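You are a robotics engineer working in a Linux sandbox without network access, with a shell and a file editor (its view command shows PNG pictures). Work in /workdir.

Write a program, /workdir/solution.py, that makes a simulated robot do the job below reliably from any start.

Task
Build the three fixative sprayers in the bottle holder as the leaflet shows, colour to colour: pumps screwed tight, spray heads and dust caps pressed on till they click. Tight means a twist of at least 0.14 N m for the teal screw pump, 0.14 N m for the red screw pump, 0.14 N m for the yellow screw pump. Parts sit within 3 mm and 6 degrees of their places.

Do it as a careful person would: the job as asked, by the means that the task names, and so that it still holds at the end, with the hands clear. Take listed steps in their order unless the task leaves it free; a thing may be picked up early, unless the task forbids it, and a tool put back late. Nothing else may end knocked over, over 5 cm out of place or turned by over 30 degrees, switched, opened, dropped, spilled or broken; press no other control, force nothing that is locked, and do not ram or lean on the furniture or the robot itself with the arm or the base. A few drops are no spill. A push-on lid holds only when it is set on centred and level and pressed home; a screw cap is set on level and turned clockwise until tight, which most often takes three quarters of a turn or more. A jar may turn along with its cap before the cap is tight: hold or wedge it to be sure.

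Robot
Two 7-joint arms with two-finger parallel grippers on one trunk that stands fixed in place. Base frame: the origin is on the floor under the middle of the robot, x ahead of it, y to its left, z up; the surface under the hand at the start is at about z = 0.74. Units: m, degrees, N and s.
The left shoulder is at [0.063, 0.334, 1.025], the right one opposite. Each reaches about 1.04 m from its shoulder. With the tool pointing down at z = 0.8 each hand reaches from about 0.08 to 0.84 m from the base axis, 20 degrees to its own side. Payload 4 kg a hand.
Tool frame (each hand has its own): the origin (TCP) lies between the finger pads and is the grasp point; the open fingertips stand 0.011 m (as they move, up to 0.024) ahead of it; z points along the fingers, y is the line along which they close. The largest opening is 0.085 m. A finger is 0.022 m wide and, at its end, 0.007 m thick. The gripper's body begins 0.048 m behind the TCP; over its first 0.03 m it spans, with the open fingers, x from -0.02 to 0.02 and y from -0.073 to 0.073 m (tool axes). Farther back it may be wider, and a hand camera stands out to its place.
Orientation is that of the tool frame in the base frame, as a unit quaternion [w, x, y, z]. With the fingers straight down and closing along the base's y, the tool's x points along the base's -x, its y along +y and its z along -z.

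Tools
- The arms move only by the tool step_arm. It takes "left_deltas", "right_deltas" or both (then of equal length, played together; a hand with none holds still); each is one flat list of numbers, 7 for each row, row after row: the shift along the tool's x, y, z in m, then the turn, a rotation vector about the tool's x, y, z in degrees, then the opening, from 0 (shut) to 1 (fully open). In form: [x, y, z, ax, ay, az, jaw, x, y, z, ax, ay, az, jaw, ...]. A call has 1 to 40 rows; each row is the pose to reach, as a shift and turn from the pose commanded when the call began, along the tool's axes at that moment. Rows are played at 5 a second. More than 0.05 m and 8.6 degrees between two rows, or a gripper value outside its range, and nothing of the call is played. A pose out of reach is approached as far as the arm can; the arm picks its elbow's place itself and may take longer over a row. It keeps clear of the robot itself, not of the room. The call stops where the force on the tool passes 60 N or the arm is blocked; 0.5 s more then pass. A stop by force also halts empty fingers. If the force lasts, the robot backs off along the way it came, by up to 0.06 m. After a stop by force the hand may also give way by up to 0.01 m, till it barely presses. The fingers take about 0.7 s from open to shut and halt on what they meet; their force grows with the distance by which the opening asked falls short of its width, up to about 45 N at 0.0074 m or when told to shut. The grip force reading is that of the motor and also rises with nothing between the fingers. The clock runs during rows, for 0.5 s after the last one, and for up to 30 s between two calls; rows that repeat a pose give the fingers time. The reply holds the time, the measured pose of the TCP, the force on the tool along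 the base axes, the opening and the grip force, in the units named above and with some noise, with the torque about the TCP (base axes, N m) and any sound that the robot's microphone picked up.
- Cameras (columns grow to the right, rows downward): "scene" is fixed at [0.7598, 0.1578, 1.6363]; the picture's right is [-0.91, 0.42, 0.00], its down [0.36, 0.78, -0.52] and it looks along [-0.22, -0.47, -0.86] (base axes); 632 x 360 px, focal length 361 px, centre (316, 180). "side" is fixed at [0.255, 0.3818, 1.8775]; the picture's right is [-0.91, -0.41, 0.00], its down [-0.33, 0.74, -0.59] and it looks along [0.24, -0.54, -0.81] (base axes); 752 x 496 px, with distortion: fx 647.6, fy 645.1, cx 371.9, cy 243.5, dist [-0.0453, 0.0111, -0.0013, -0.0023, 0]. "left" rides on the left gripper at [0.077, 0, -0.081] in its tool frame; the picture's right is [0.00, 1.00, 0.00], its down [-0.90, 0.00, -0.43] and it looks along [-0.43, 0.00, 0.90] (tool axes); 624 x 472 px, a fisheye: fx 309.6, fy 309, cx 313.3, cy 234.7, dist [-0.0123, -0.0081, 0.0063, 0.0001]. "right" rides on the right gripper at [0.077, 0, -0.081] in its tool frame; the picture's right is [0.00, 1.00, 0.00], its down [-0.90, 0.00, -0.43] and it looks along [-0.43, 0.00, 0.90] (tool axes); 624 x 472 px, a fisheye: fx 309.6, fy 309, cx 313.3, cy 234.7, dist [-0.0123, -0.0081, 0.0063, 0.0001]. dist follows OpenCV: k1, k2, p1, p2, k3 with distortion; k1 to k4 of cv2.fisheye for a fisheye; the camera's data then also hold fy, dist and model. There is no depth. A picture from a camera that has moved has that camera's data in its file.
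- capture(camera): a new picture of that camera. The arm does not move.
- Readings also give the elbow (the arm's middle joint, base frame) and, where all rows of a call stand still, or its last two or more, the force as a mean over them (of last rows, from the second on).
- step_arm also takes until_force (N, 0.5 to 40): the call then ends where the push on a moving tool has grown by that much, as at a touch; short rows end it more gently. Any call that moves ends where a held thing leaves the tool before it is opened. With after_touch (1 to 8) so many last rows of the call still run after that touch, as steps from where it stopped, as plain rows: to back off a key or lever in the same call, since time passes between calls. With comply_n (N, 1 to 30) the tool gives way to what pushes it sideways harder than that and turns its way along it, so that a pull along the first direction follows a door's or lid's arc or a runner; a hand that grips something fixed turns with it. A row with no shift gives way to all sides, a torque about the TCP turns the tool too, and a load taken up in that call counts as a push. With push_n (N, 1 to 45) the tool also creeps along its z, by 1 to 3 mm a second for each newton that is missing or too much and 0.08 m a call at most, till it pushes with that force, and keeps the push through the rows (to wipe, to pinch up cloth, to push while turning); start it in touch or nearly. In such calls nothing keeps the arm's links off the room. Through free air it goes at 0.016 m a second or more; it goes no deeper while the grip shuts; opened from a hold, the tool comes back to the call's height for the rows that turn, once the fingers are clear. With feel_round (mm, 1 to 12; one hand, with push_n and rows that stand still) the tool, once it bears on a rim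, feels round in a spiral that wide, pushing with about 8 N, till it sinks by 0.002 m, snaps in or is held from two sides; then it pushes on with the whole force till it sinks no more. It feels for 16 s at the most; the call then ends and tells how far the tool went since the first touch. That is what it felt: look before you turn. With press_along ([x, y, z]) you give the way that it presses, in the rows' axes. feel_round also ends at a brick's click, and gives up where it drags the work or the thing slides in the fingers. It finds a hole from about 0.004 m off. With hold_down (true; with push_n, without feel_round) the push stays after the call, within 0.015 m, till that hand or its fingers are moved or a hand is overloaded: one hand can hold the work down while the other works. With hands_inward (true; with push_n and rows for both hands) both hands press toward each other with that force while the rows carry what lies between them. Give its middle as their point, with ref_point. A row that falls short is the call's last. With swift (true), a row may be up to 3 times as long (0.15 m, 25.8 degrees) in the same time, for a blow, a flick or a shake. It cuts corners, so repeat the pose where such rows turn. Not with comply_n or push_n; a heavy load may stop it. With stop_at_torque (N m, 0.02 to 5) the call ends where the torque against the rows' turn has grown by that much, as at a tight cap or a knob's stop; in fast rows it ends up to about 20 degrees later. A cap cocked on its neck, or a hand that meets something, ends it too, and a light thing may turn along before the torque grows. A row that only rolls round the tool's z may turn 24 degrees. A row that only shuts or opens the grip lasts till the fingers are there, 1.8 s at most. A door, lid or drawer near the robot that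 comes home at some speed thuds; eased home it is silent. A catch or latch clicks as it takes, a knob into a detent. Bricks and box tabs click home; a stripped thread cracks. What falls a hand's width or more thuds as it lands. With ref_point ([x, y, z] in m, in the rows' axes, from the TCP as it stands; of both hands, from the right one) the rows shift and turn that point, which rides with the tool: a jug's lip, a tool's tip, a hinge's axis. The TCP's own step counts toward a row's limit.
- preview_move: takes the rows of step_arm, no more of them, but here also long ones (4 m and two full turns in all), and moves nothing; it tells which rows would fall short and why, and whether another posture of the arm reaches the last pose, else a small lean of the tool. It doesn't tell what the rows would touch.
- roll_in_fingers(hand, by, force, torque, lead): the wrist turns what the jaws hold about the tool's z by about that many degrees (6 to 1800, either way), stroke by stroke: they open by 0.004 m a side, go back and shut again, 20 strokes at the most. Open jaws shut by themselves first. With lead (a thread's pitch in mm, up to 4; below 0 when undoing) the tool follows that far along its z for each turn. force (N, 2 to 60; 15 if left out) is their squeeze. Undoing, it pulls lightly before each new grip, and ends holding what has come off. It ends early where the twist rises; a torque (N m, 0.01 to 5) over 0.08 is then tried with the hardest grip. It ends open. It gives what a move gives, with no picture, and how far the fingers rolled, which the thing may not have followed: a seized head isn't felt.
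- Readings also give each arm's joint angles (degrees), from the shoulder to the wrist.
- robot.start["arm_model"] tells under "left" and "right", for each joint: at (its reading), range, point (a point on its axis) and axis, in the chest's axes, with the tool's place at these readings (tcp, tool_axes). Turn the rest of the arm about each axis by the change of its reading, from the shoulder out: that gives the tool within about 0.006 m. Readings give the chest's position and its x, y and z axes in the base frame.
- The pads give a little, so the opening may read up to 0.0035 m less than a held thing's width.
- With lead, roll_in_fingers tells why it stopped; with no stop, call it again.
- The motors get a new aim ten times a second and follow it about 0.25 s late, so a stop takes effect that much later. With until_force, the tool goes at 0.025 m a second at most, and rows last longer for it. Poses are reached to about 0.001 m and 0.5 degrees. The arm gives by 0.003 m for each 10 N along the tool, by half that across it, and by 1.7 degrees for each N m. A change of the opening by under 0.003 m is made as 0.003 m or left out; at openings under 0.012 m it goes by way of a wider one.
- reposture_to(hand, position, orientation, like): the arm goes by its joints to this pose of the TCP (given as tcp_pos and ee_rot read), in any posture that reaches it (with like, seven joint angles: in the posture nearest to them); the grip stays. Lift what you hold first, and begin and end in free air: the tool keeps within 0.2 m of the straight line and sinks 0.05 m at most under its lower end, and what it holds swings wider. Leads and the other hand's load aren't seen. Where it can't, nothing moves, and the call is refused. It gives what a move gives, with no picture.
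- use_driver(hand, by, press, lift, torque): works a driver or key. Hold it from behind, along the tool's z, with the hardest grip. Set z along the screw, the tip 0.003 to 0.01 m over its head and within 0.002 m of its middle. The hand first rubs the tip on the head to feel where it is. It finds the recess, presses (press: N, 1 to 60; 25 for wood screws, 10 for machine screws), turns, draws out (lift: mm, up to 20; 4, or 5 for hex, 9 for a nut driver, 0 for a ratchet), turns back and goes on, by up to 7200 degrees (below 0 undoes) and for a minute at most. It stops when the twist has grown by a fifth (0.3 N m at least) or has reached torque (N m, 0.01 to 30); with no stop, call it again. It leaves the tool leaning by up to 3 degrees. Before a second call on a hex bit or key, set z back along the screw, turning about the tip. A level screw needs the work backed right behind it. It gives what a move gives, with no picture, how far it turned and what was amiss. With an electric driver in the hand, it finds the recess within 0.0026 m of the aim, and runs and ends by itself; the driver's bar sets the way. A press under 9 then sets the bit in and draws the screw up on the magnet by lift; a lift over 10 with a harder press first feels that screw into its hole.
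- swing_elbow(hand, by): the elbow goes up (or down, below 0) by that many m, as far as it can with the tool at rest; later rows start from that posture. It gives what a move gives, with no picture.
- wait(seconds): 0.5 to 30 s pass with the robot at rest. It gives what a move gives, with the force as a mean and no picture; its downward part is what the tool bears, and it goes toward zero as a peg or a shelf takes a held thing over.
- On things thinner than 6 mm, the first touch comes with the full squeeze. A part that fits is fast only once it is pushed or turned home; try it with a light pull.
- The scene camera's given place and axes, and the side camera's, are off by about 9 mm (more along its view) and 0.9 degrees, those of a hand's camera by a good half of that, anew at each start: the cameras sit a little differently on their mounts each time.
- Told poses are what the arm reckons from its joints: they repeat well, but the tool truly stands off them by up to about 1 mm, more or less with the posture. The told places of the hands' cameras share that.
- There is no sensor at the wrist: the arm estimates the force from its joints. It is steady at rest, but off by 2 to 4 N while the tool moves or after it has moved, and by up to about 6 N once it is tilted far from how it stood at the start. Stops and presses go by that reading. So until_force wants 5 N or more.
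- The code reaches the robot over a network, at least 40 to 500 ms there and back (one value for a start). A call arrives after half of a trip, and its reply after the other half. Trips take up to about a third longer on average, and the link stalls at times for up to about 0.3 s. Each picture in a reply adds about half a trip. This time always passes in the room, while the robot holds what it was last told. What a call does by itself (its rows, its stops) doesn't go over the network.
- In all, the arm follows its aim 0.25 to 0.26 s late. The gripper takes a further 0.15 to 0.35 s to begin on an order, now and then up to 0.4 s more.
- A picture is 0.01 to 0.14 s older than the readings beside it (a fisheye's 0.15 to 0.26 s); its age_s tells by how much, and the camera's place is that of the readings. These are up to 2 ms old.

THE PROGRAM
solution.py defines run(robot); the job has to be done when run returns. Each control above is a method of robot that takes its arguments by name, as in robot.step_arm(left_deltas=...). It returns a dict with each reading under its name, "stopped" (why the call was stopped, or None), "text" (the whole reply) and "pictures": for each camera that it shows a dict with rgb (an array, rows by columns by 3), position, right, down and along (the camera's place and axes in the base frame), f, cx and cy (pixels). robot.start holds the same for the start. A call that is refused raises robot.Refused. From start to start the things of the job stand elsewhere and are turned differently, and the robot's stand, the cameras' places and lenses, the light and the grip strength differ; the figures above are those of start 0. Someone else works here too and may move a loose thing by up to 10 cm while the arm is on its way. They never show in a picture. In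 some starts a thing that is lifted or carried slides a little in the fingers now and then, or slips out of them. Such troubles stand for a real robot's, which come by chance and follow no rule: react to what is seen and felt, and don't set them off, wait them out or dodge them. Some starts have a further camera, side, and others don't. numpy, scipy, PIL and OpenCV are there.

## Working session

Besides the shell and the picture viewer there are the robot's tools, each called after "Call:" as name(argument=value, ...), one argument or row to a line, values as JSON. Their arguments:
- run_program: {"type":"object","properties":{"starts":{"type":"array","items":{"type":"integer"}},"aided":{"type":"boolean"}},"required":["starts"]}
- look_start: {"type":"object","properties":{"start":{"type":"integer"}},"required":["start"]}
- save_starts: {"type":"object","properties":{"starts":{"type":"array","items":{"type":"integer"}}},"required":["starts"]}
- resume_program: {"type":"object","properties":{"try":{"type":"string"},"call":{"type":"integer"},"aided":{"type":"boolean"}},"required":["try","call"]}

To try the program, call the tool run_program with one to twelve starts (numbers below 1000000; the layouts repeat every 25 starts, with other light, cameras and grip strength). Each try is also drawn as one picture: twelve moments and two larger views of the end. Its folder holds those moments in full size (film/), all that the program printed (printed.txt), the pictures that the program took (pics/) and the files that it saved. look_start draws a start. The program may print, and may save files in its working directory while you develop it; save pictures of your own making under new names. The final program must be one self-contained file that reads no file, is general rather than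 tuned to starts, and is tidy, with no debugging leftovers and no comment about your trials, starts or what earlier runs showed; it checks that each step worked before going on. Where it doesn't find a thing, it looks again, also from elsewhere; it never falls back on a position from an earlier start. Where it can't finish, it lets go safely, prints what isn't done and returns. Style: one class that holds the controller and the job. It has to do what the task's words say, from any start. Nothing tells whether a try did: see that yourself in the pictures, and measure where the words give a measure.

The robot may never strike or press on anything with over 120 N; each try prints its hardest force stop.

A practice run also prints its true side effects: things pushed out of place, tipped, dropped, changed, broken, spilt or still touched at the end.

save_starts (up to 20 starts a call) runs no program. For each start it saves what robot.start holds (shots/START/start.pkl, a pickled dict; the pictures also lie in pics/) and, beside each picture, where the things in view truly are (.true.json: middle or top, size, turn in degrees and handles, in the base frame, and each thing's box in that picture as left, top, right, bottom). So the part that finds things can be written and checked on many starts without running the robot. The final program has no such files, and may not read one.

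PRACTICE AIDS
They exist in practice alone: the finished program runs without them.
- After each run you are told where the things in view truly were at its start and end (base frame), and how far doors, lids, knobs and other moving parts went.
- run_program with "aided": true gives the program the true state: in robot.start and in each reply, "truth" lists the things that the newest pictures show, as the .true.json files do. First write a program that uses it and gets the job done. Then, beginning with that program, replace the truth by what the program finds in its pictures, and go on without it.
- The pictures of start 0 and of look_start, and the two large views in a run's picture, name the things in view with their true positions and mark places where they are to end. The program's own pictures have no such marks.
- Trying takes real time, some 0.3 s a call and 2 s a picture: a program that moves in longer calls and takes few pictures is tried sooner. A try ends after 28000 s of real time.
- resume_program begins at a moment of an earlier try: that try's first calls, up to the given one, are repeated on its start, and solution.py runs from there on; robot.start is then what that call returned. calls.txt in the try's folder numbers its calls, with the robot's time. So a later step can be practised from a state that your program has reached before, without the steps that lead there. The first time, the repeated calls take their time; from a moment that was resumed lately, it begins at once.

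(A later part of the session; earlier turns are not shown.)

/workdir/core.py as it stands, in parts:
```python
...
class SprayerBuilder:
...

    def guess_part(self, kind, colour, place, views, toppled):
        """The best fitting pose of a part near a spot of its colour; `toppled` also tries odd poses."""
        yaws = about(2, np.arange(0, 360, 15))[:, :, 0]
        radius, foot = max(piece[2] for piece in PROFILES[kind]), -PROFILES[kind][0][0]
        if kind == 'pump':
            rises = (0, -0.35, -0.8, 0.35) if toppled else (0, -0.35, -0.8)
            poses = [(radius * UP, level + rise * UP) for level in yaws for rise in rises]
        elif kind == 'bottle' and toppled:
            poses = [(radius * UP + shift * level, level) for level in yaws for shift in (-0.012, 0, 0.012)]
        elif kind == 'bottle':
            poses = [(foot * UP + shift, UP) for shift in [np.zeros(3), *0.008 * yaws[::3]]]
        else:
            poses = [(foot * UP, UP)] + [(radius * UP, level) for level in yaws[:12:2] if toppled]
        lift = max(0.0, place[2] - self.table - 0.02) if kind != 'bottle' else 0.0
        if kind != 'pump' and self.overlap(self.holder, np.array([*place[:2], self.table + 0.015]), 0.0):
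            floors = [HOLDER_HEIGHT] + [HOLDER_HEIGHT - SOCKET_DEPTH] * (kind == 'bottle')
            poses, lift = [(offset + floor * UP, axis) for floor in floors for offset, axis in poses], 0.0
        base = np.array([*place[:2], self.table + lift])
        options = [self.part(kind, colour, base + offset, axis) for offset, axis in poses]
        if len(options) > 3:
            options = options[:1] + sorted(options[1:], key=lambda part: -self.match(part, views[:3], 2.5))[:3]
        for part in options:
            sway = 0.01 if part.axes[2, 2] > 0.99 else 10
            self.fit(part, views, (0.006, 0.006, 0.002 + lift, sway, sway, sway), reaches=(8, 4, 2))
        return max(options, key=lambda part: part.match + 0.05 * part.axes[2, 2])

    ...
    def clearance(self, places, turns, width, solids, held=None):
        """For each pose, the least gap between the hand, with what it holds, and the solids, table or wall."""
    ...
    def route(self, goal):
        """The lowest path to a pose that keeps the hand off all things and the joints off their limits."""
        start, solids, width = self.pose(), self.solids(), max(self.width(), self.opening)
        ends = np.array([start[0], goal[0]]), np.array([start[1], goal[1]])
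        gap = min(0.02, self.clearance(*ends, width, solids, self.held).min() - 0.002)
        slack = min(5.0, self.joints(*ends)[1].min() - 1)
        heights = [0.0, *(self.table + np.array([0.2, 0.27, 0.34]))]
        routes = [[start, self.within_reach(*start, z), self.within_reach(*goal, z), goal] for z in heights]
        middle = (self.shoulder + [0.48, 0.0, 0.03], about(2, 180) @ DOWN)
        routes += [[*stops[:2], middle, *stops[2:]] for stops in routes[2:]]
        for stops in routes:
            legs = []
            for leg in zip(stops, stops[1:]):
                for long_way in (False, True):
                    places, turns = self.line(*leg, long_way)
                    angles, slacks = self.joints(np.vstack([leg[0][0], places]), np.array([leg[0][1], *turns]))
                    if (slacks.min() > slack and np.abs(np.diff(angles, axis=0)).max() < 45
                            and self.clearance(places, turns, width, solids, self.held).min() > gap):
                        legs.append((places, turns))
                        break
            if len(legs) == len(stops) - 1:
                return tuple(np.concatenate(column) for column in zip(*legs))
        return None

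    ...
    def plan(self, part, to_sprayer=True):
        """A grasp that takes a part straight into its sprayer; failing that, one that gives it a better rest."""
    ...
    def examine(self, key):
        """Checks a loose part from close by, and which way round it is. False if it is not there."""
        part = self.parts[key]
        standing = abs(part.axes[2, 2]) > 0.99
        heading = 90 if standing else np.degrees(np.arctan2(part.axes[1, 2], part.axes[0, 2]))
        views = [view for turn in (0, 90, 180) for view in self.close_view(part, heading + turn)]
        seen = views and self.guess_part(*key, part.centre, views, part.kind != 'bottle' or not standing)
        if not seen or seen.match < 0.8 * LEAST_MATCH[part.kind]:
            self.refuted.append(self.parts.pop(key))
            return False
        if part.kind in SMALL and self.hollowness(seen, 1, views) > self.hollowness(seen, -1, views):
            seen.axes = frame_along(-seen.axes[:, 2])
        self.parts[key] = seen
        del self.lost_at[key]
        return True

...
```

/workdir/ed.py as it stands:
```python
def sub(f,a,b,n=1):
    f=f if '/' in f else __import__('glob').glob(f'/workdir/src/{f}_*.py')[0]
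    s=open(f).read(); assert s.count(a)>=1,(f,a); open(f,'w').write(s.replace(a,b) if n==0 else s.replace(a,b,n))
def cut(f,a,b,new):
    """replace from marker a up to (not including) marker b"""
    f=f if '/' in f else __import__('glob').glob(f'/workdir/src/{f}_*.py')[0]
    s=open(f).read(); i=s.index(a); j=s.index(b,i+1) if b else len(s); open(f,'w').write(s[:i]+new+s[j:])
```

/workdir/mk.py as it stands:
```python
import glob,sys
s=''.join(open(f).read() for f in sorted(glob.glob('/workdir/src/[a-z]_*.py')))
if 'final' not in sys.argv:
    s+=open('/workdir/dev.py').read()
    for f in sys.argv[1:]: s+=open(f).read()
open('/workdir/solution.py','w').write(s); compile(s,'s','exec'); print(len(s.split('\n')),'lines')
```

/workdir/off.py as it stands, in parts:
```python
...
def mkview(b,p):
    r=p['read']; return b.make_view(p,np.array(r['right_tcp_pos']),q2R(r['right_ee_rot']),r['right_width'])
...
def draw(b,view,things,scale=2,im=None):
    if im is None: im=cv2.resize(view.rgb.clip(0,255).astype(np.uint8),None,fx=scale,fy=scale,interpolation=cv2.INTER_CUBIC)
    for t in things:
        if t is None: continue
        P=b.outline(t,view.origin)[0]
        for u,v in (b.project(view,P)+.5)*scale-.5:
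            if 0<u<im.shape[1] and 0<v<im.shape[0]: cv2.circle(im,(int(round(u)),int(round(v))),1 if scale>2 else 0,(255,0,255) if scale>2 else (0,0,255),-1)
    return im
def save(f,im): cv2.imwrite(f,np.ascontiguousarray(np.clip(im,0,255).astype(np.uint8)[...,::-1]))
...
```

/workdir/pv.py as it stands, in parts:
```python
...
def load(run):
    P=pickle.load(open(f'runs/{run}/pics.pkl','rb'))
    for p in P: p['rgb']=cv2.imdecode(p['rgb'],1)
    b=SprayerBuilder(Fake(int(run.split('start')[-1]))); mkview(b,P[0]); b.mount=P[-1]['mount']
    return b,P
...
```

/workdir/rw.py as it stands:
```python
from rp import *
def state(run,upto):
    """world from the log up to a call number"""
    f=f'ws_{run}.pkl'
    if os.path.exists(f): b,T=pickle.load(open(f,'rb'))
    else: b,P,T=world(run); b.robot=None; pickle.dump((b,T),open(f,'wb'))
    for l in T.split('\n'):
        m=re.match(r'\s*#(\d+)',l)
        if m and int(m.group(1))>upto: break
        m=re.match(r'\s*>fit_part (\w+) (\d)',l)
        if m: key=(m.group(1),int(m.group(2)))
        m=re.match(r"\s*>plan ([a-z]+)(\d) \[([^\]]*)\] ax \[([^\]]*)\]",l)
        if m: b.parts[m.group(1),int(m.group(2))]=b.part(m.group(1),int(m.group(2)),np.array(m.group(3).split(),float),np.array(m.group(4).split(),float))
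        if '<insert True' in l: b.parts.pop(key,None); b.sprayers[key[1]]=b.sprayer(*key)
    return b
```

```bash
cd /workdir && grep -n "fit_part pump 1" runs/027_start107/dev.txt | head; awk '/>fit_part pump 1/{f=1} f{print; n++} n>125{exit}' runs/027_start107/dev.txt | sed 's/ \[.hardest.*//; s/ q \[.*\]//' | grep -v '^ *#[0-9]* step [0-9]* *[0-9.]* \[.*w 0.085' | cut -c1-200
```

```text
379:>fit_part pump 1
428:>fit_part pump 1
477:>fit_part pump 1
>fit_part pump 1
  >plan pump1 [ 0.5406 -0.6774  0.7529] ax [-0.54 -0.84  0.  ] m 0.82 | err [-0.7 -0.6 -0.2] tilt 90/88
  <plan pose [ 0.5373 -0.6824  0.7697] z [ 0.18  0.28 -0.94] x [0.51 0.79 0.34] w 0.029 open 0.047 gap 0.026 True 
  >take
    #239 step 21  681.6 [0.5268, -0.6991, 0.8262] F [0.4, 1.1, 1.6] Tz 0.04 w 0.0473  
    #240 PIC 92
    >confirm pump1 [ 0.5406 -0.6774  0.7529] ax [-0.54 -0.84  0.  ] m 0.82 | err [-0.7 -0.6 -0.2] tilt 90/88 .
    <confirm pump1 [ 0.5395 -0.6786  0.7529] ax [-0.54 -0.84  0.01] m 0.95 | err [-1.8 -1.8 -0.3] tilt 90/88 
    #241 step 12 {'until_force': 8} 684.9 [0.5358, -0.6858, 0.7763] F [-1.4, 0.6, 1.8] Tz -0.03 w 0.0473  
    #242 step 3 {'until_force': 8} 686.1 [0.5367, -0.6833, 0.7704] F [-0.6, 0.5, -0.3] Tz 0.05 w 0.0473  
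    #243 step 4  688.1 [0.5366, -0.6832, 0.7703] F [-0.5, 0.6, -0.3] Tz 0.04 w 0.0289  
    #244 step 4  689.5 [0.5364, -0.6831, 0.776] F [1.8, 1.1, -0.2] Tz -0.02 w 0.0289  
    #245 step 8  691.8 [0.4955, -0.7451, 0.8063] F [0.6, 2.1, -0.2] Tz -0.01 w 0.0289  
  <take True 
  >insert
    #246 step 40  700.4 [0.6083, -0.2961, 1.019] F [-0.7, 2.4, 0.5] Tz -0.26 w 0.0289  
    #247 step 10  703.1 [0.6331, -0.2853, 0.9734] F [-0.9, 0.9, 0.5] Tz -0.14 w 0.0289  
    #248 PIC 93
    EXPECT [-0.0006  0.      0.0182] [-0.94  0.   -0.34] pump1 [ 0.6498 -0.2898  0.9678] ax [-0.    0.01  1.  ] m 0.95 | err [-5.1  2.   2.1] tilt 0/9
    >measure_hold .
    <measure_hold True [ 0.0028 -0.0016  0.0184] [-0.94  -0.002 -0.34 ] pump1 [ 0.6484 -0.2911  0.9646] ax [-0.  0.  1.] m 0.95 | err [-6.5  0.8 -1.2] tilt 0/9
    >lower_in [ 0.6337 -0.2851  0.8679] . [ 0.6337 -0.2851  0.9649]
      #249 step 2  704.4 [0.6336, -0.2856, 0.9648] F [-1.1, 2.8, 1.6] Tz -0.31 w 0.0289  
      #250 step 22 {'until_force': 6} 706.9 [0.6343, -0.2858, 0.9279] F [1.5, 3.9, -0.1] Tz -0.61 w 0.0289 stopped in row 10 (right hand): the force on the tool changed by as much as 
      #251 step 3  708.2 [0.6333, -0.2855, 0.9648] F [-1.1, 1.2, -0.8] Tz -0.21 w 0.0289  
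      #252 step 2  709.2 [0.6408, -0.2873, 0.9646] F [-1.0, 3.0, 2.2] Tz -0.42 w 0.0289  
      #253 step 22 {'until_force': 6} 713.8 [0.6367, -0.2851, 0.8801] F [0.9, 2.1, 2.6] Tz -0.39 w 0.0289 stopped in row 20 (right hand): the force on the tool changed by as much as 
      #254 step 2  714.8 [0.6361, -0.2863, 0.8836] F [2.8, 3.4, -1.2] Tz -0.62 w 0.0289  
      #255 step 6 {'until_force': 6} 716.0 [0.6364, -0.2863, 0.8806] F [2.8, 2.4, -0.6] Tz -0.44 w 0.0289 stopped in row 3 (right hand): the force on the tool changed by as much as  
      #256 step 2  717.1 [0.6317, -0.2847, 0.8842] F [4.7, 1.9, 0.1] Tz -0.43 w 0.0289  
      #257 step 6 {'until_force': 6} 718.3 [0.6319, -0.2848, 0.8818] F [1.8, 3.6, 0.9] Tz -0.58 w 0.0289 stopped in row 3 (right hand): the force on the tool changed by as much as  
      #258 step 2  719.3 [0.6323, -0.2821, 0.8853] F [-0.2, 3.0, -0.8] Tz -0.5 w 0.0289  
      #259 step 7 {'until_force': 6} 720.6 [0.6328, -0.2822, 0.881] F [-1.0, 3.5, 3.3] Tz -0.49 w 0.0289 stopped in row 3 (right hand): the force on the tool changed by as much as  
      #260 step 2  721.6 [0.6326, -0.2875, 0.8852] F [-0.9, 4.2, -1.1] Tz -0.59 w 0.0289  
      #261 step 7 {'until_force': 6} 723.0 [0.6341, -0.2876, 0.8804] F [0.7, 1.9, 0.8] Tz -0.33 w 0.0289 stopped in row 4 (right hand): the force on the tool changed by as much as  
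      #262 step 2  724.0 [0.6358, -0.2854, 0.8848] F [-0.3, 3.3, 0.3] Tz -0.59 w 0.0289  
      #263 step 6 {'until_force': 6} 725.3 [0.6369, -0.2863, 0.8803] F [-0.3, 3.6, 1.1] Tz -0.55 w 0.0289 stopped in row 3 (right hand): the force on the tool changed by as much as  
      #264 step 2  726.4 [0.631, -0.2851, 0.884] F [3.9, 2.4, -1.1] Tz -0.65 w 0.0289  
      #265 step 6 {'until_force': 6} 727.5 [0.6311, -0.2852, 0.8826] F [1.5, 1.7, 2.3] Tz -0.51 w 0.0289 stopped in row 3 (right hand): the force on the tool changed by as much as  
    <lower_in False 
    #266 step 11  730.4 [0.6323, -0.2835, 0.9798] F [-0.9, 4.0, -0.3] Tz -0.52 w 0.0289  
  <insert False 
  >put_down
    #267 step 25  736.1 [0.5616, -0.098, 0.8183] F [-0.6, -0.8, 0.7] Tz -0.06 w 0.0289  
    #268 step 12 {'until_force': 6} 739.1 [0.5597, -0.0978, 0.7723] F [-0.1, 1.6, 2.7] Tz 0.1 w 0.0289 stopped in row 12 (right hand): the force on the tool changed by as much as 
    #269 step 4  740.9 [0.5597, -0.0978, 0.7723] F [0.1, 2.0, 1.7] Tz 0.1 w 0.0476  
    #270 step 6  742.8 [0.5689, -0.1164, 0.829] F [0.3, 0.7, 1.9] Tz 0.01 w 0.0476  
  <put_down None 
<fit_part False 
>fit_part pump 1
  >examine ('pump', 1)
    #272 PIC 94
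    #275 PIC 95
    #277 PIC 96
  <examine True 
  >plan pump1 [ 0.5569 -0.0931  0.7538] ax [ 0.44 -0.9   0.03] m 0.85 | err [-0.5 -1.5 -0.1] tilt 88/88
  <plan pose [ 0.5594 -0.0981  0.7707] z [-0.14  0.28 -0.95] x [-0.42  0.85  0.31] w 0.029 open 0.047 gap 0.027 True 
  >take
    #278 step 28  766.2 [0.5642, -0.1176, 0.9386] F [0.9, -0.2, 1.4] Tz 0.12 w 0.0473  
    #279 step 12  769.2 [0.5684, -0.1158, 0.8275] F [-1.1, 1.3, 1.9] Tz 0.03 w 0.0473  
    #280 PIC 97
    >confirm pump1 [ 0.5569 -0.0931  0.7538] ax [ 0.44 -0.9   0.03] m 0.85 | err [-0.5 -1.5 -0.1] tilt 88/88 .
    <confirm pump1 [ 0.5571 -0.0934  0.7539] ax [ 0.43 -0.9   0.02] m 0.89 | err [-0.2 -1.7  0.2] tilt 89/88 
    #281 step 12 {'until_force': 8} 772.5 [0.5604, -0.1001, 0.7777] F [0.4, -1.0, 2.7] Tz 0.1 w 0.0473  
    #282 step 3 {'until_force': 8} 773.8 [0.5597, -0.0989, 0.7704] F [0.2, 0.1, 2.6] Tz 0.16 w 0.0473  
    #283 step 4  776.3 [0.5597, -0.099, 0.7706] F [0.2, 0.2, 2.6] Tz 0.15 w 0.0283  
    #284 step 4  777.7 [0.5597, -0.099, 0.7768] F [1.2, 0.3, 0.6] Tz 0.06 w 0.0283  
    #285 step 8  780.0 [0.559, -0.0985, 0.8572] F [0.8, 0.9, 0.1] Tz 0.04 w 0.0289  
  <take True 
  >insert
    #286 step 24  785.4 [0.6329, -0.2859, 0.9746] F [0.4, 3.8, 1.3] Tz -0.67 w 0.0289  
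    #287 PIC 98
    EXPECT [0.0004 0.     0.0178] [-0.938  0.    -0.347] pump1 [ 0.6489 -0.2903  0.9681] ax [-0.  0.  1.] m 0.89 | err [-3.   1.6  1.3] tilt 0/6
    >measure_hold .
    <measure_hold True [ 0.003  -0.0016  0.018 ] [-0.938 -0.013 -0.347] pump1 [ 0.6478 -0.2917  0.9656] ax [-0.   -0.01  1.  ] m 0.89 | err [-4.1  0.6 -1.1] tilt 1/6
    >lower_in [ 0.6347 -0.2851  0.868 ] . [ 0.6347 -0.2851  0.965 ]
      #288 step 2  786.7 [0.6347, -0.2854, 0.9645] F [-0.5, 2.4, 1.1] Tz -0.37 w 0.0289  
      #289 step 22 {'until_force': 6} 788.2 [0.6353, -0.2855, 0.9552] F [-2.2, 3.8, 1.3] Tz -0.51 w 0.0289 stopped in row 4 (right hand): the force on the tool changed by as much as  
      #290 step 2  789.2 [0.6349, -0.2854, 0.9648] F [-1.5, 3.2, 0.2] Tz -0.43 w 0.0289  
      #291 step 2  790.3 [0.6416, -0.2868, 0.9657] F [-1.2, 4.0, 0.1] Tz -0.54 w 0.0289  
      #292 step 23 {'until_force': 6} 792.9 [0.6394, -0.2865, 0.9286] F [-0.4, 3.8, 2.3] Tz -0.46 w 0.0289 stopped in row 10 (right hand): the force on the tool changed by as much as 
      #293 step 3  794.1 [0.639, -0.2867, 0.9648] F [0.0, 3.9, 1.3] Tz -0.58 w 0.0289  
      #294 step 2  795.2 [0.6286, -0.2836, 0.9657] F [1.4, 1.2, 0.7] Tz -0.12 w 0.0289  
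      #295 step 23 {'until_force': 6} 796.7 [0.6293, -0.2832, 0.9546] F [1.5, 4.1, 1.0] Tz -0.67 w 0.0289 stopped in row 4 (right hand): the force on the tool changed by as much as  
    <lower_in False 
    #296 step 4  798.1 [0.6351, -0.2853, 0.9803] F [-0.4, 2.4, 0.2] Tz -0.39 w 0.0289  
  <insert False 
  >put_down
    #297 step 25  803.8 [0.56, -0.0974, 0.818] F [-0.4, -0.1, 2.8] Tz 0.08 w 0.0289  
    #298 step 12 {'until_force': 6} 806.9 [0.5604, -0.0979, 0.7718] F [0.5, -1.3, 2.6] Tz 0.06 w 0.0289 stopped in row 12 (right hand): the force on the tool changed by as much as 
    #299 step 4  808.7 [0.5604, -0.0978, 0.7718] F [0.5, -1.0, 2.0] Tz 0.04 w 0.0463  
    #300 step 6  810.7 [0.5696, -0.1161, 0.828] F [0.6, -1.3, 1.4] Tz 0.05 w 0.0463  
  <put_down None 
<fit_part False 
>fit_part pump 1
  >examine ('pump', 1)
    #302 PIC 99
    #305 PIC 100
    #307 PIC 101
  <examine True 
  >plan pump1 [ 0.5573 -0.0928  0.7539] ax [ 0.44 -0.9   0.03] m 0.90 | err [-0.2 -1.2  0.1] tilt 88/88
  <plan pose [ 0.5604 -0.0976  0.7708] z [-0.17  0.27 -0.95] x [-0.41  0.86  0.32] w 0.029 open 0.047 gap 0.026 True 
  >take
    #308 step 28  834.4 [0.5665, -0.1168, 0.9385] F [1.2, -0.5, 1.3] Tz 0.06 w 0.0473  
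    #309 step 12  837.6 [0.5703, -0.1137, 0.8274] F [1.5, -1.4, 0.7] Tz 0.05 w 0.0473  
    #310 PIC 102
    >confirm pump1 [ 0.5573 -0.0928  0.7539] ax [ 0.44 -0.9   0.03] m 0.90 | err [-0.2 -1.2  0.1] tilt 88/88 .
    <confirm pump1 [ 0.5577 -0.0931  0.7539] ax [ 0.44 -0.9   0.02] m 0.88 | err [ 0.3 -1.4  0.2] tilt 89/88 
    #311 step 12 {'until_force': 8} 840.9 [0.5615, -0.099, 0.7778] F [-0.1, 1.9, 1.8] Tz 0.12 w 0.0473  
    #312 step 3 {'until_force': 8} 842.1 [0.5611, -0.0979, 0.7711] F [0.2, -0.1, -1.1] Tz 0.04 w 0.0473  
    #313 step 4  844.0 [0.5611, -0.098, 0.771] F [0.4, -0.4, 0.6] Tz -0.02 w 0.0289  
    #314 step 4  845.4 [0.5614, -0.098, 0.7768] F [2.0, 1.2, -0.3] Tz 0.13 w 0.0289  
    #315 step 8  847.6 [0.5614, -0.0987, 0.8573] F [0.6, -0.3, -0.4] Tz 0.01 w 0.0289  
  <take True 
  >insert
    #316 step 24  853.1 [0.6344, -0.2861, 0.9737] F [-0.2, 4.4, 2.2] Tz -0.63 w 0.0289  
    #317 PIC 103
    EXPECT [0.0002 0.     0.0181] [-0.941  0.    -0.338] pump1 [ 0.6508 -0.2904  0.9673] ax [ 0.   -0.01  1.  ] m 0.88 | err [0.7 0.9 1.6] tilt 1/1
```

```bash
cd /workdir && python3 - <<'E'
from ed import *
sub('d','''    def guess_part(self, kind, colour, place, views, toppled):
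        """The best fitting pose of a part near a spot of its colour; `toppled` also tries odd poses."""''',
'''    def guess_part(self, kind, colour, place, views, toppled, expected=()):
        """The best fitting pose of a part near a spot of its colour.

        `toppled` also tries odd poses, and `expected` holds further poses to try.
        """''')
sub('d',"rises = (0, -0.35, -0.8, 0.35) if toppled","rises = (0, -0.35, -0.8, 0.35, 0.8) if toppled")
sub('d',"""        for part in options:
            sway = 0.01 if part.axes[2, 2] > 0.99 else 10
""","""        options += [copy(part) for part in expected if abs(part.axes[2, 2]) < 0.99]
        for part in options:
            sway = 0.01 if part.axes[2, 2] > 0.99 else 10
""")
sub('g',"self.guess_part(*key, part.centre, views, part.kind != 'bottle' or not standing)","self.guess_part(*key, part.centre, views, part.kind != 'bottle' or not standing, [part])")
sub('e',"""        gap = min(0.02, self.clearance(*ends, width, solids, self.held).min() - 0.002)
""","""        gaps = np.minimum([0.02, 0.005], self.clearance(*ends, width, solids, self.held).min() - 0.002)
""")
sub('e',"        for stops in routes:\n","        for gap, stops in product(gaps, routes):\n")
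E
python3 mk.py; (OMP_NUM_THREADS=1 python3 t11.py 1 90 > o1.txt 2>&1 &) ; OMP_NUM_THREADS=1 timeout 560 python3 t11.py 2 90 > o2.txt 2>&1; sleep 10; cat o1.txt o2.txt
cat > t12.py <<'E'
from rw import *
run='027_start107'; b=state(run,100); _,P=load(run); V=[mkview(b,P[i]) for i in (32,33,34)]
p=b.part('pump',0,[0.2651,-0.2607,0.7545],[.8,.21,.55])
for e in ([],[p]):
    s=b.guess_part('pump',0,p.centre,V,True,e); print(s.centre,s.axes[:,2],s.match)
b.parts['pump',0]=s; g=b.plan(s); print(g)
save('m1.png',M([draw(b,v,[s],1) for v in V],3))
E
python3 t12.py
```

```text
1574 lines
118 False gap 0.2 true 6.2 route 7.2 way [-0.45  0.45  0.77] s [-61.  72.] [-0.4  0.9  0. ] 0.33s
114 False gap 3.1 true 0.6 route 24.8 way [ 0.32 -0.13  0.94] s [114.   6.] [0.7 0.7 0. ] 0.13s
120 True gap -3.2 true 2.6 route 1.9 way [0.   0.64 0.77] s [-18.  60.] [-0.  1.  0.] 0.28s
102 True gap 5.8 true 1.5 route 40.0 way [ 0.33 -0.8   0.5 ] s [-124.  -74.] [-0.7 -0.7  0. ] 0.14s
90 contacts out 0 route 0 no route 0 89.19835352897644
103 False gap 5.2 true 1.6 route 35.2 way [ 0.45 -0.45  0.77] s [162.  39.] [0.9 0.5 0. ] 0.22s
107 False gap 6.6 true 1.8 route 40.0 way [0.33 0.8  0.5 ] s [103.  40.] [-0.6 -0.8  0. ] 0.23s
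105 True gap -0.6 true 7.2 route nan way [-0.61  0.61  0.5 ] s [-22.  59.] [-0.2  1.   0. ] 0.30s
118 True gap 7.0 true 1.8 route 40.0 way [-0.64  0.    0.77] s [-138.   79.] [-0.6  0.8  0. ] 0.25s
90 contacts out 0 route 0 no route 1 92.10764694213867
[ 0.266 -0.26   0.756] [0.821 0.118 0.558] 0.7932831752013227
[ 0.266 -0.26   0.756] [0.821 0.118 0.558] 0.7955069868793074
namespace(place=array([ 0.269, -0.259,  0.773]), turn=array([[ 0.977,  0.105, -0.184],
       [ 0.093, -0.993, -0.074],
       [-0.191,  0.055, -0.98 ]]), width=0.029, opening=0.047, score=np.float64(5.712543785320468), gap=np.float64(0.028715562020792156), direct=True)
```

View /workdir/m1.png

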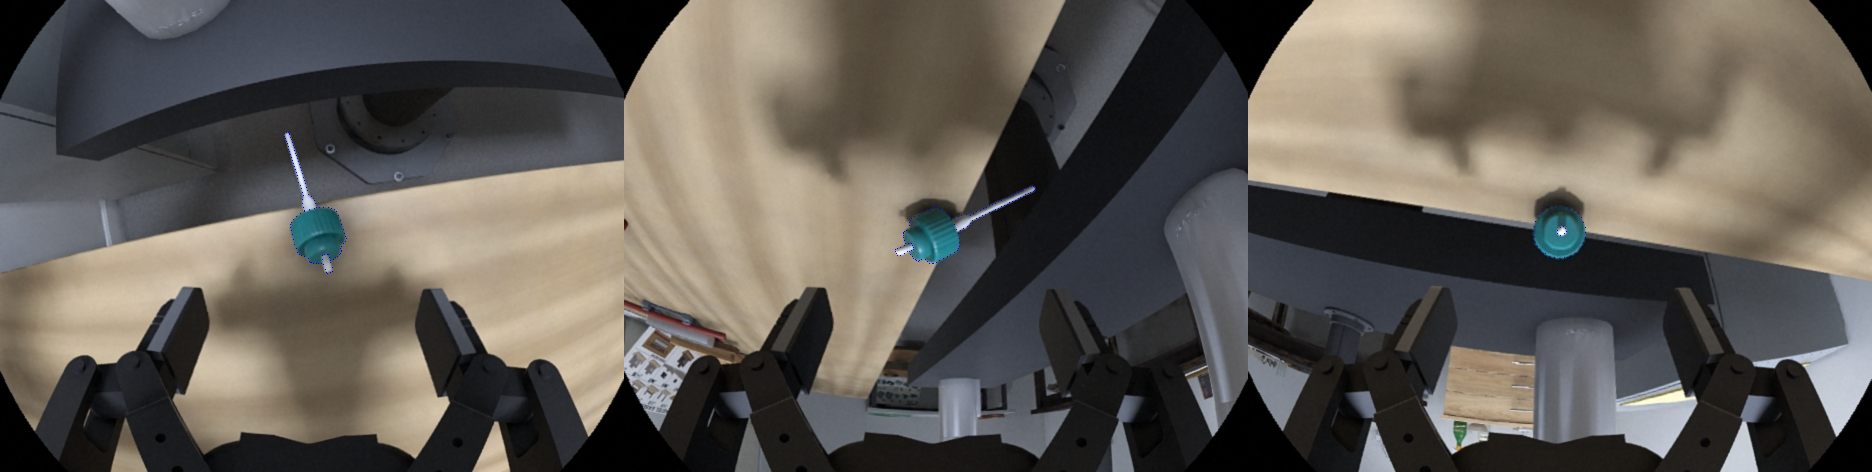

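Call:
run_program(
  starts=[113,107,120,111],
  aided=true,
)

```text
start 113: the program ran to its end; ended at 1108 s after 541 calls; force stops 0; side effects: none; picture: runs/029_start113/film.png
truly, at the start (base frame, m): small teal bottle middle [0.521, -0.179, 0.796], turned -158.0 degrees; small red bottle middle [0.545, -0.249, 0.796], turned -39.0 degrees; small yellow bottle middle [0.498, -0.321, 0.796], turned -77.0 degrees; teal screw pump middle [0.788, -0.556, 0.753], turned -58.0 degrees; teal spray head middle [0.545, -0.019, 0.748], turned -126.0 degrees; teal dust cap middle [0.746, -0.247, 0.754], turned -178.0 degrees; red screw pump middle [0.544, -0.587, 0.753], turned -166.0 degrees; red spray head middle [0.734, -0.114, 0.748], turned 42.0 degrees; red dust cap middle [0.572, -0.332, 0.754], turned -159.0 degrees; yellow screw pump middle [0.529, -0.468, 0.753], turned -113.0 degrees; yellow spray head middle [0.685, -0.035, 0.748], turned 53.0 degrees; yellow dust cap middle [0.778, -0.294, 0.754], turned -27.0 degrees; pump stand middle [0.68, -0.608, 0.786], turned 0.0 degrees
truly, at the end (base frame, m): small teal bottle middle [0.65, -0.255, 0.804], turned -137.0 degrees; small red bottle middle [0.649, -0.339, 0.804], turned 176.0 degrees; small yellow bottle middle [0.65, -0.424, 0.804], turned -96.0 degrees; teal screw pump middle [0.65, -0.255, 0.823], turned -173.0 degrees; teal spray head middle [0.65, -0.255, 0.88], turned -156.0 degrees; teal dust cap middle [0.65, -0.255, 0.878], turned -147.0 degrees; red screw pump middle [0.649, -0.339, 0.823], turned 156.0 degrees; red spray head middle [0.649, -0.339, 0.88], turned 77.0 degrees; red dust cap middle [0.649, -0.339, 0.878], turned 171.0 degrees; yellow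 screw pump middle [0.65, -0.424, 0.823], turned -102.0 degrees; yellow spray head middle [0.65, -0.424, 0.88], turned 18.0 degrees; yellow dust cap middle [0.65, -0.424, 0.878], turned -42.0 degrees; easel base middle [0.66, 0.45, 0.755], turned -90.0 degrees; ledge rail middle [0.684, 0.245, 0.766], turned 0.0 degrees; pump stand middle [0.68, -0.608, 0.786], turned 0.0 degrees
All three sprayers are built.
calls 541 pics 68 clock 1107.6 real 999 done 12

start 107: the program ran to its end; ended at 1470 s after 711 calls; force stops 0; side effects: none; picture: runs/029_start107/film.png
truly, at the start (base frame, m): small teal bottle middle [0.434, -0.199, 0.796], turned 42.0 degrees; small red bottle middle [0.534, -0.119, 0.796], turned -3.0 degrees; small yellow bottle middle [0.678, -0.027, 0.796], turned -129.0 degrees; teal screw pump middle [0.638, -0.461, 0.753], turned 55.0 degrees; teal spray head middle [0.564, -0.389, 0.748], turned -115.0 degrees; teal dust cap middle [0.572, -0.479, 0.754], turned 24.0 degrees; red screw pump middle [0.558, -0.651, 0.753], turned 139.0 degrees; red spray head middle [0.571, -0.182, 0.748], turned -100.0 degrees; red dust cap middle [0.716, -0.372, 0.754], turned 1.0 degrees; yellow screw pump middle [0.803, -0.401, 0.753], turned 8.0 degrees; yellow spray head middle [0.513, -0.301, 0.748], turned 157.0 degrees; yellow dust cap middle [0.776, -0.251, 0.754], turned 156.0 degrees; pump stand middle [0.656, -0.586, 0.786], turned 0.0 degrees
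truly, at the end (base frame, m): small teal bottle middle [0.65, -0.205, 0.804], turned 136.0 degrees; small red bottle middle [0.649, -0.29, 0.804], turned 73.0 degrees; small yellow bottle middle [0.649, -0.375, 0.804], turned -92.0 degrees; teal screw pump middle [0.65, -0.205, 0.823], turned -3.0 degrees; teal spray head middle [0.65, -0.205, 0.88], turned -58.0 degrees; teal dust cap middle [0.65, -0.205, 0.878], turned 58.0 degrees; red screw pump middle [0.649, -0.29, 0.823], turned -112.0 degrees; red spray head middle [0.649, -0.29, 0.88], turned -122.0 degrees; red dust cap middle [0.649, -0.29, 0.878], turned 69.0 degrees; yellow screw pump middle [0.649, -0.375, 0.823], turned -20.0 degrees; yellow spray head middle [0.649, -0.375, 0.88], turned 155.0 degrees; yellow dust cap middle [0.649, -0.375, 0.878], turned 135.0 degrees; pump stand middle [0.656, -0.586, 0.786], turned 0.0 degrees; ledge rail middle [0.684, 0.295, 0.766], turned 0.0 degrees; easel base middle [0.66, 0.5, 0.755], turned -90.0 degrees; top rail middle [0.684, 0.238, 0.759], turned 0.0 degrees
All three sprayers are built.
calls 711 pics 88 clock 1469.8 real 1329 done 12

start 120: the program ran to its end; ended at 1327 s after 644 calls; force stops 0; side effects: none; picture: runs/029_start120/film.png
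truly, at the start (base frame, m): small teal bottle middle [0.743, -0.248, 0.796], turned -154.0 degrees; small red bottle middle [0.726, -0.152, 0.796], turned -77.0 degrees; small yellow bottle middle [0.466, -0.071, 0.796], turned 112.0 degrees; teal screw pump middle [0.76, -0.339, 0.753], turned 86.0 degrees; teal spray head middle [0.651, -0.001, 0.748], turned 61.0 degrees; teal dust cap middle [0.688, -0.438, 0.754], turned -6.0 degrees; red screw pump middle [0.553, -0.239, 0.753], turned 103.0 degrees; red spray head middle [0.637, -0.061, 0.748], turned 155.0 degrees; red dust cap middle [0.557, -0.373, 0.754], turned -52.0 degrees; yellow screw pump middle [0.758, -0.457, 0.753], turned 2.0 degrees; yellow spray head middle [0.852, -0.064, 0.748], turned 130.0 degrees; yellow dust cap middle [0.448, -0.311, 0.754], turned -68.0 degrees; pump stand middle [0.68, -0.535, 0.786], turned -6.0 degrees; red hand rest stick middle [0.684, 0.121, 0.758], turned 0.0 degrees; dust trough middle [0.684, 0.178, 0.763], turned 0.0 degrees
truly, at the end (base frame, m): small teal bottle middle [0.649, -0.205, 0.804], turned -59.0 degrees; small red bottle middle [0.649, -0.29, 0.804], turned -65.0 degrees; small yellow bottle middle [0.649, -0.375, 0.804], turned 57.0 degrees; teal screw pump middle [0.649, -0.205, 0.823], turned -114.0 degrees; teal spray head middle [0.648, -0.205, 0.88], turned 40.0 degrees; teal dust cap middle [0.649, -0.205, 0.878], turned 121.0 degrees; red screw pump middle [0.649, -0.29, 0.823], turned -164.0 degrees; red spray head middle [0.649, -0.29, 0.88], turned 125.0 degrees; red dust cap middle [0.649, -0.29, 0.878], turned 89.0 degrees; yellow screw pump middle [0.649, -0.375, 0.823], turned -113.0 degrees; yellow spray head middle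 [0.65, -0.375, 0.88], turned -161.0 degrees; yellow dust cap middle [0.649, -0.375, 0.878], turned -9.0 degrees; pump stand middle [0.68, -0.535, 0.786], turned -6.0 degrees; ledge rail middle [0.684, 0.295, 0.766], turned 0.0 degrees; easel base middle [0.66, 0.5, 0.755], turned -90.0 degrees; top rail middle [0.684, 0.238, 0.759], turned 0.0 degrees
All three sprayers are built.
calls 644 pics 78 clock 1327.1 real 1199 done 12

start 111: the program ran to its end; ended at 1183 s after 592 calls; force stops 0; side effects: none; picture: runs/029_start111/film.png
truly, at the start (base frame, m): small teal bottle middle [0.524, -0.17, 0.796], turned 80.0 degrees; small red bottle middle [0.769, -0.17, 0.796], turned -2.0 degrees; small yellow bottle middle [0.746, 0.017, 0.796], turned -86.0 degrees; teal screw pump middle [0.555, -0.684, 0.753], turned -135.0 degrees; teal spray head middle [0.722, -0.183, 0.748], turned -27.0 degrees; teal dust cap middle [0.772, -0.361, 0.754], turned -44.0 degrees; red screw pump middle [0.568, -0.406, 0.753], turned 149.0 degrees; red spray head middle [0.834, -0.037, 0.748], turned 19.0 degrees; red dust cap middle [0.757, -0.46, 0.754], turned -19.0 degrees; yellow screw pump middle [0.615, -0.646, 0.753], turned -180.0 degrees; yellow spray head middle [0.727, -0.053, 0.748], turned 1.0 degrees; yellow dust cap middle [0.584, -0.109, 0.754], turned -139.0 degrees; pump stand middle [0.58, -0.591, 0.786], turned 23.0 degrees
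truly, at the end (base frame, m): small teal bottle middle [0.649, -0.204, 0.804], turned 154.0 degrees; small red bottle middle [0.649, -0.29, 0.804], turned 4.0 degrees; small yellow bottle middle [0.649, -0.374, 0.804], turned -24.0 degrees; teal screw pump middle [0.649, -0.204, 0.823], turned -113.0 degrees; teal spray head middle [0.649, -0.205, 0.88], turned 2.0 degrees; teal dust cap middle [0.649, -0.204, 0.878], turned -29.0 degrees; red screw pump middle [0.649, -0.29, 0.823], turned -83.0 degrees; red spray head middle [0.649, -0.29, 0.88], turned -59.0 degrees; red dust cap middle [0.649, -0.29, 0.878], turned -12.0 degrees; yellow screw pump middle [0.649, -0.374, 0.823], turned -48.0 degrees; yellow spray head middle [0.649, -0.374, 0.88], turned -22.0 degrees; yellow dust cap middle [0.649, -0.374, 0.878], turned -162.0 degrees; pump stand middle [0.58, -0.591, 0.786], turned 23.0 degrees; ledge rail middle [0.684, 0.295, 0.766], turned 0.0 degrees; easel base middle [0.659, 0.5, 0.755], turned -90.0 degrees; top rail middle [0.684, 0.238, 0.759], turned 0.0 degrees
All three sprayers are built.
calls 592 pics 63 clock 1182.6 real 1073 done 12
```

```bash
cd /workdir && python3 sm.py 029 | cut -c1-400; cat t9.py; python3 t9.py 029 2>&1 | tail -20; python3 mk.py final; python3 -m pyflakes solution.py 2>&1 | head; awk 'length>120' solution.py | wc -l; grep -c "^class " solution.py; grep -n "open(\|pickle\|truth\|print(" solution.py
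```

```text
029_start107 b0@27:+ | b1@42:+ | b2@57: SLIP#65 ins! | b2@65: exT searchT reloc | b2@92: exT SLIP#107 take! | b2@107: exT searchT+ | p0@140: reloc | p0@151: exT SLIP#166 ins! | p0@166: exT searchT-.... 0.15 0.24+ | p1@295:-.... 0.14 0.12 0.32+ | p2@420:-.... 0.20 0.26+ | h0@528:- snap aboveT+ | h1@577: snap+ | h2@606: snap+ | c0@633: snap+ | c1@661: snap+ | c2@685: snap+
029_start111 b0@27:+ | b1@42:+ | b2@57:+ | p0@72: reloc | p0@83: exT-..... 0.35+ | p1@187:-.... 0.34+ | p2@274:-.... 0.46+ | h0@360:- snap aboveT+ | h1@414: reloc | h1@425: exT- snap aboveT+ | h2@484: snap+ | c0@511: snap+ | c1@535: snap+ | c2@562: snap+
029_start113 b0@27:+ | b1@42:+ | b2@57:+ | p0@72: reloc | p0@83: exT-.... 0.30+ | p1@175: reloc | p1@187: exT-.... 0.46+ | p2@274:-.... 0.23+ | h0@357: snap+ | h1@387: take! | h1@394: exT searchT snap+ | h2@436: snap+ | c0@465: snap+ | c1@490: snap+ | c2@514: snap+
029_start120 b0@27:+ | b1@42:+ | b2@57:+ | p0@72: gap0.002-.... 0.14 0.21+ | p1@180:-.... 0.27+ | p2@264: reloc | p2@277: exT-.... 0.32+ | h0@371: snap+ | h1@401:- snap aboveT+ | h2@451: reloc take! | h2@455: exT searchT reloc | h2@480: exT- snap aboveT+ | c0@538: snap+ | c1@566: take! | c1@573: exT searchT snap+ | c2@617: snap+
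import re,glob,numpy as np
np.set_printoptions(precision=2,suppress=True,linewidth=200)
out=[];sd=[];ik={0:[],1:[],2:[]}
for d in sorted(glob.glob('/workdir/runs/02[1456]_*')):
    T=open(d+'/dev.txt').read()
    for blk in re.findall(r'>screw.*?<screw \w+',T.replace('np.True_','True').replace('np.False_','False'),re.S):
        L=blk.split('\n'); idle=[];hard=[];cur=None;last=None;after=0;kinds={0:[],1:[],2:[]}
        for l in L:
            m=re.search(r' Tz (\S+)',l)
            if m:
                last=float(m.group(1))
                if cur is not None and 'push_n' in l: cur.append(last if 'torque grew' not in l else 9)
                if after:
                    if after==1: kinds[1].append(last)
                    if after==4: kinds[2].append(last)
                    after=after+1 if after<4 else 0
            if '>stroke' in l: kinds[0].append(last); cur=[]; f=l.split()[1:]; after=0
            if '<stroke' in l:
                after=1
                if f[0]=='45': hard.append((f[1],cur))
                cur=None
        if not hard: continue
        idle=kinds[0]+kinds[1]+kinds[2]; mi=np.mean(idle); sd.append(np.std(idle))
        for k in kinds: ik[k]+=list(np.array(kinds[k])-mi)
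        s=' | '.join(('S%d'%len(c) if 9 in c else '%.2f'%(np.mean(c[-4:])-mi)) for w,c in hard)
        out.append((d[-11:],round(mi,2),s,[np.std(c[-4:]) for w,c in hard if 9 not in c and len(c)>3]))
print('idle sd',np.mean(sd),{k:(round(np.mean(v),3),round(np.std(v),3)) for k,v in ik.items()},'stroke sd',np.mean([x for o in out for x in o[3]]))
prev=None
for o in out:
    print(('\n'+o[0] if o[0]!=prev else ''),f'({o[1]})',o[2],end=' ;'); prev=o[0]
/024_start1 (0.01) 0.33 ; (0.01) S1 ; (-0.03) S3 ;
/024_start2 (0.02) 0.30 ; (0.01) 0.27 ; (0.01) S5 ;
/024_start3 (0.04) 0.25 ; (0.05) S1 ; (0.03) S1 ;
/024_start4 (0.08) 0.21 ; (0.09) 0.33 ; (0.05) 0.28 ;
025_start10 (0.06) 0.11 | 0.36 ; (0.07) 0.24 ; (0.09) 0.20 ;
025_start11 (0.07) 0.24 ; (0.09) S1 ;
025_start14 (-0.07) 0.33 ; (-0.13) 0.37 ;
025_start15 (-0.06) 0.37 ; (-0.06) S1 ; (-0.04) 0.27 ;
/025_start6 (0.04) 0.23 ; (-0.01) 0.18 | 0.31 ; (0.0) 0.24 ;
/025_start7 (0.08) S1 ; (0.1) 0.18 | 0.20 ;
/025_start8 (-0.02) S1 ; (-0.07) 0.18 | 0.33 ; (-0.07) S1 ;
/025_start9 (-0.03) S1 ; (-0.0) S1 ; (0.04) 0.35 ;
026_start16 (-0.02) 0.15 | 0.14 | S1 ; (-0.03) 0.25 ; (0.0) 0.20 ;
026_start17 (-0.05) S1 ; (-0.08) 0.32 ; (-0.07) S1 ;
026_start18 (0.03) 0.20 | 0.20 ; (0.03) S1 ;
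026_start19 (-0.03) S1 ; (-0.04) 0.27 ; (-0.07) 0.21 ;
026_start20 (-0.1) 0.27 | 0.15 | S1 ; (-0.1) S1 ; (-0.13) 0.36 ;
026_start21 (-0.08) 0.38 ; (-0.05) S1 ; (-0.06) S1 ;
026_start22 (0.0) 0.23 ; (-0.02) 0.32 ; (-0.05) 0.18 | 0.18 | 0.17 | S1 ;
026_start23 (0.04) 0.33 ; (0.04) 0.30 ; (0.01) S1 ;1505 lines
python3.13: No module named pyflakes
0
1
1476:            print('Stopped:', error)
1500:        print('Not done: ' + ', '.join(missing) if missing else 'All three sprayers are built.')
```

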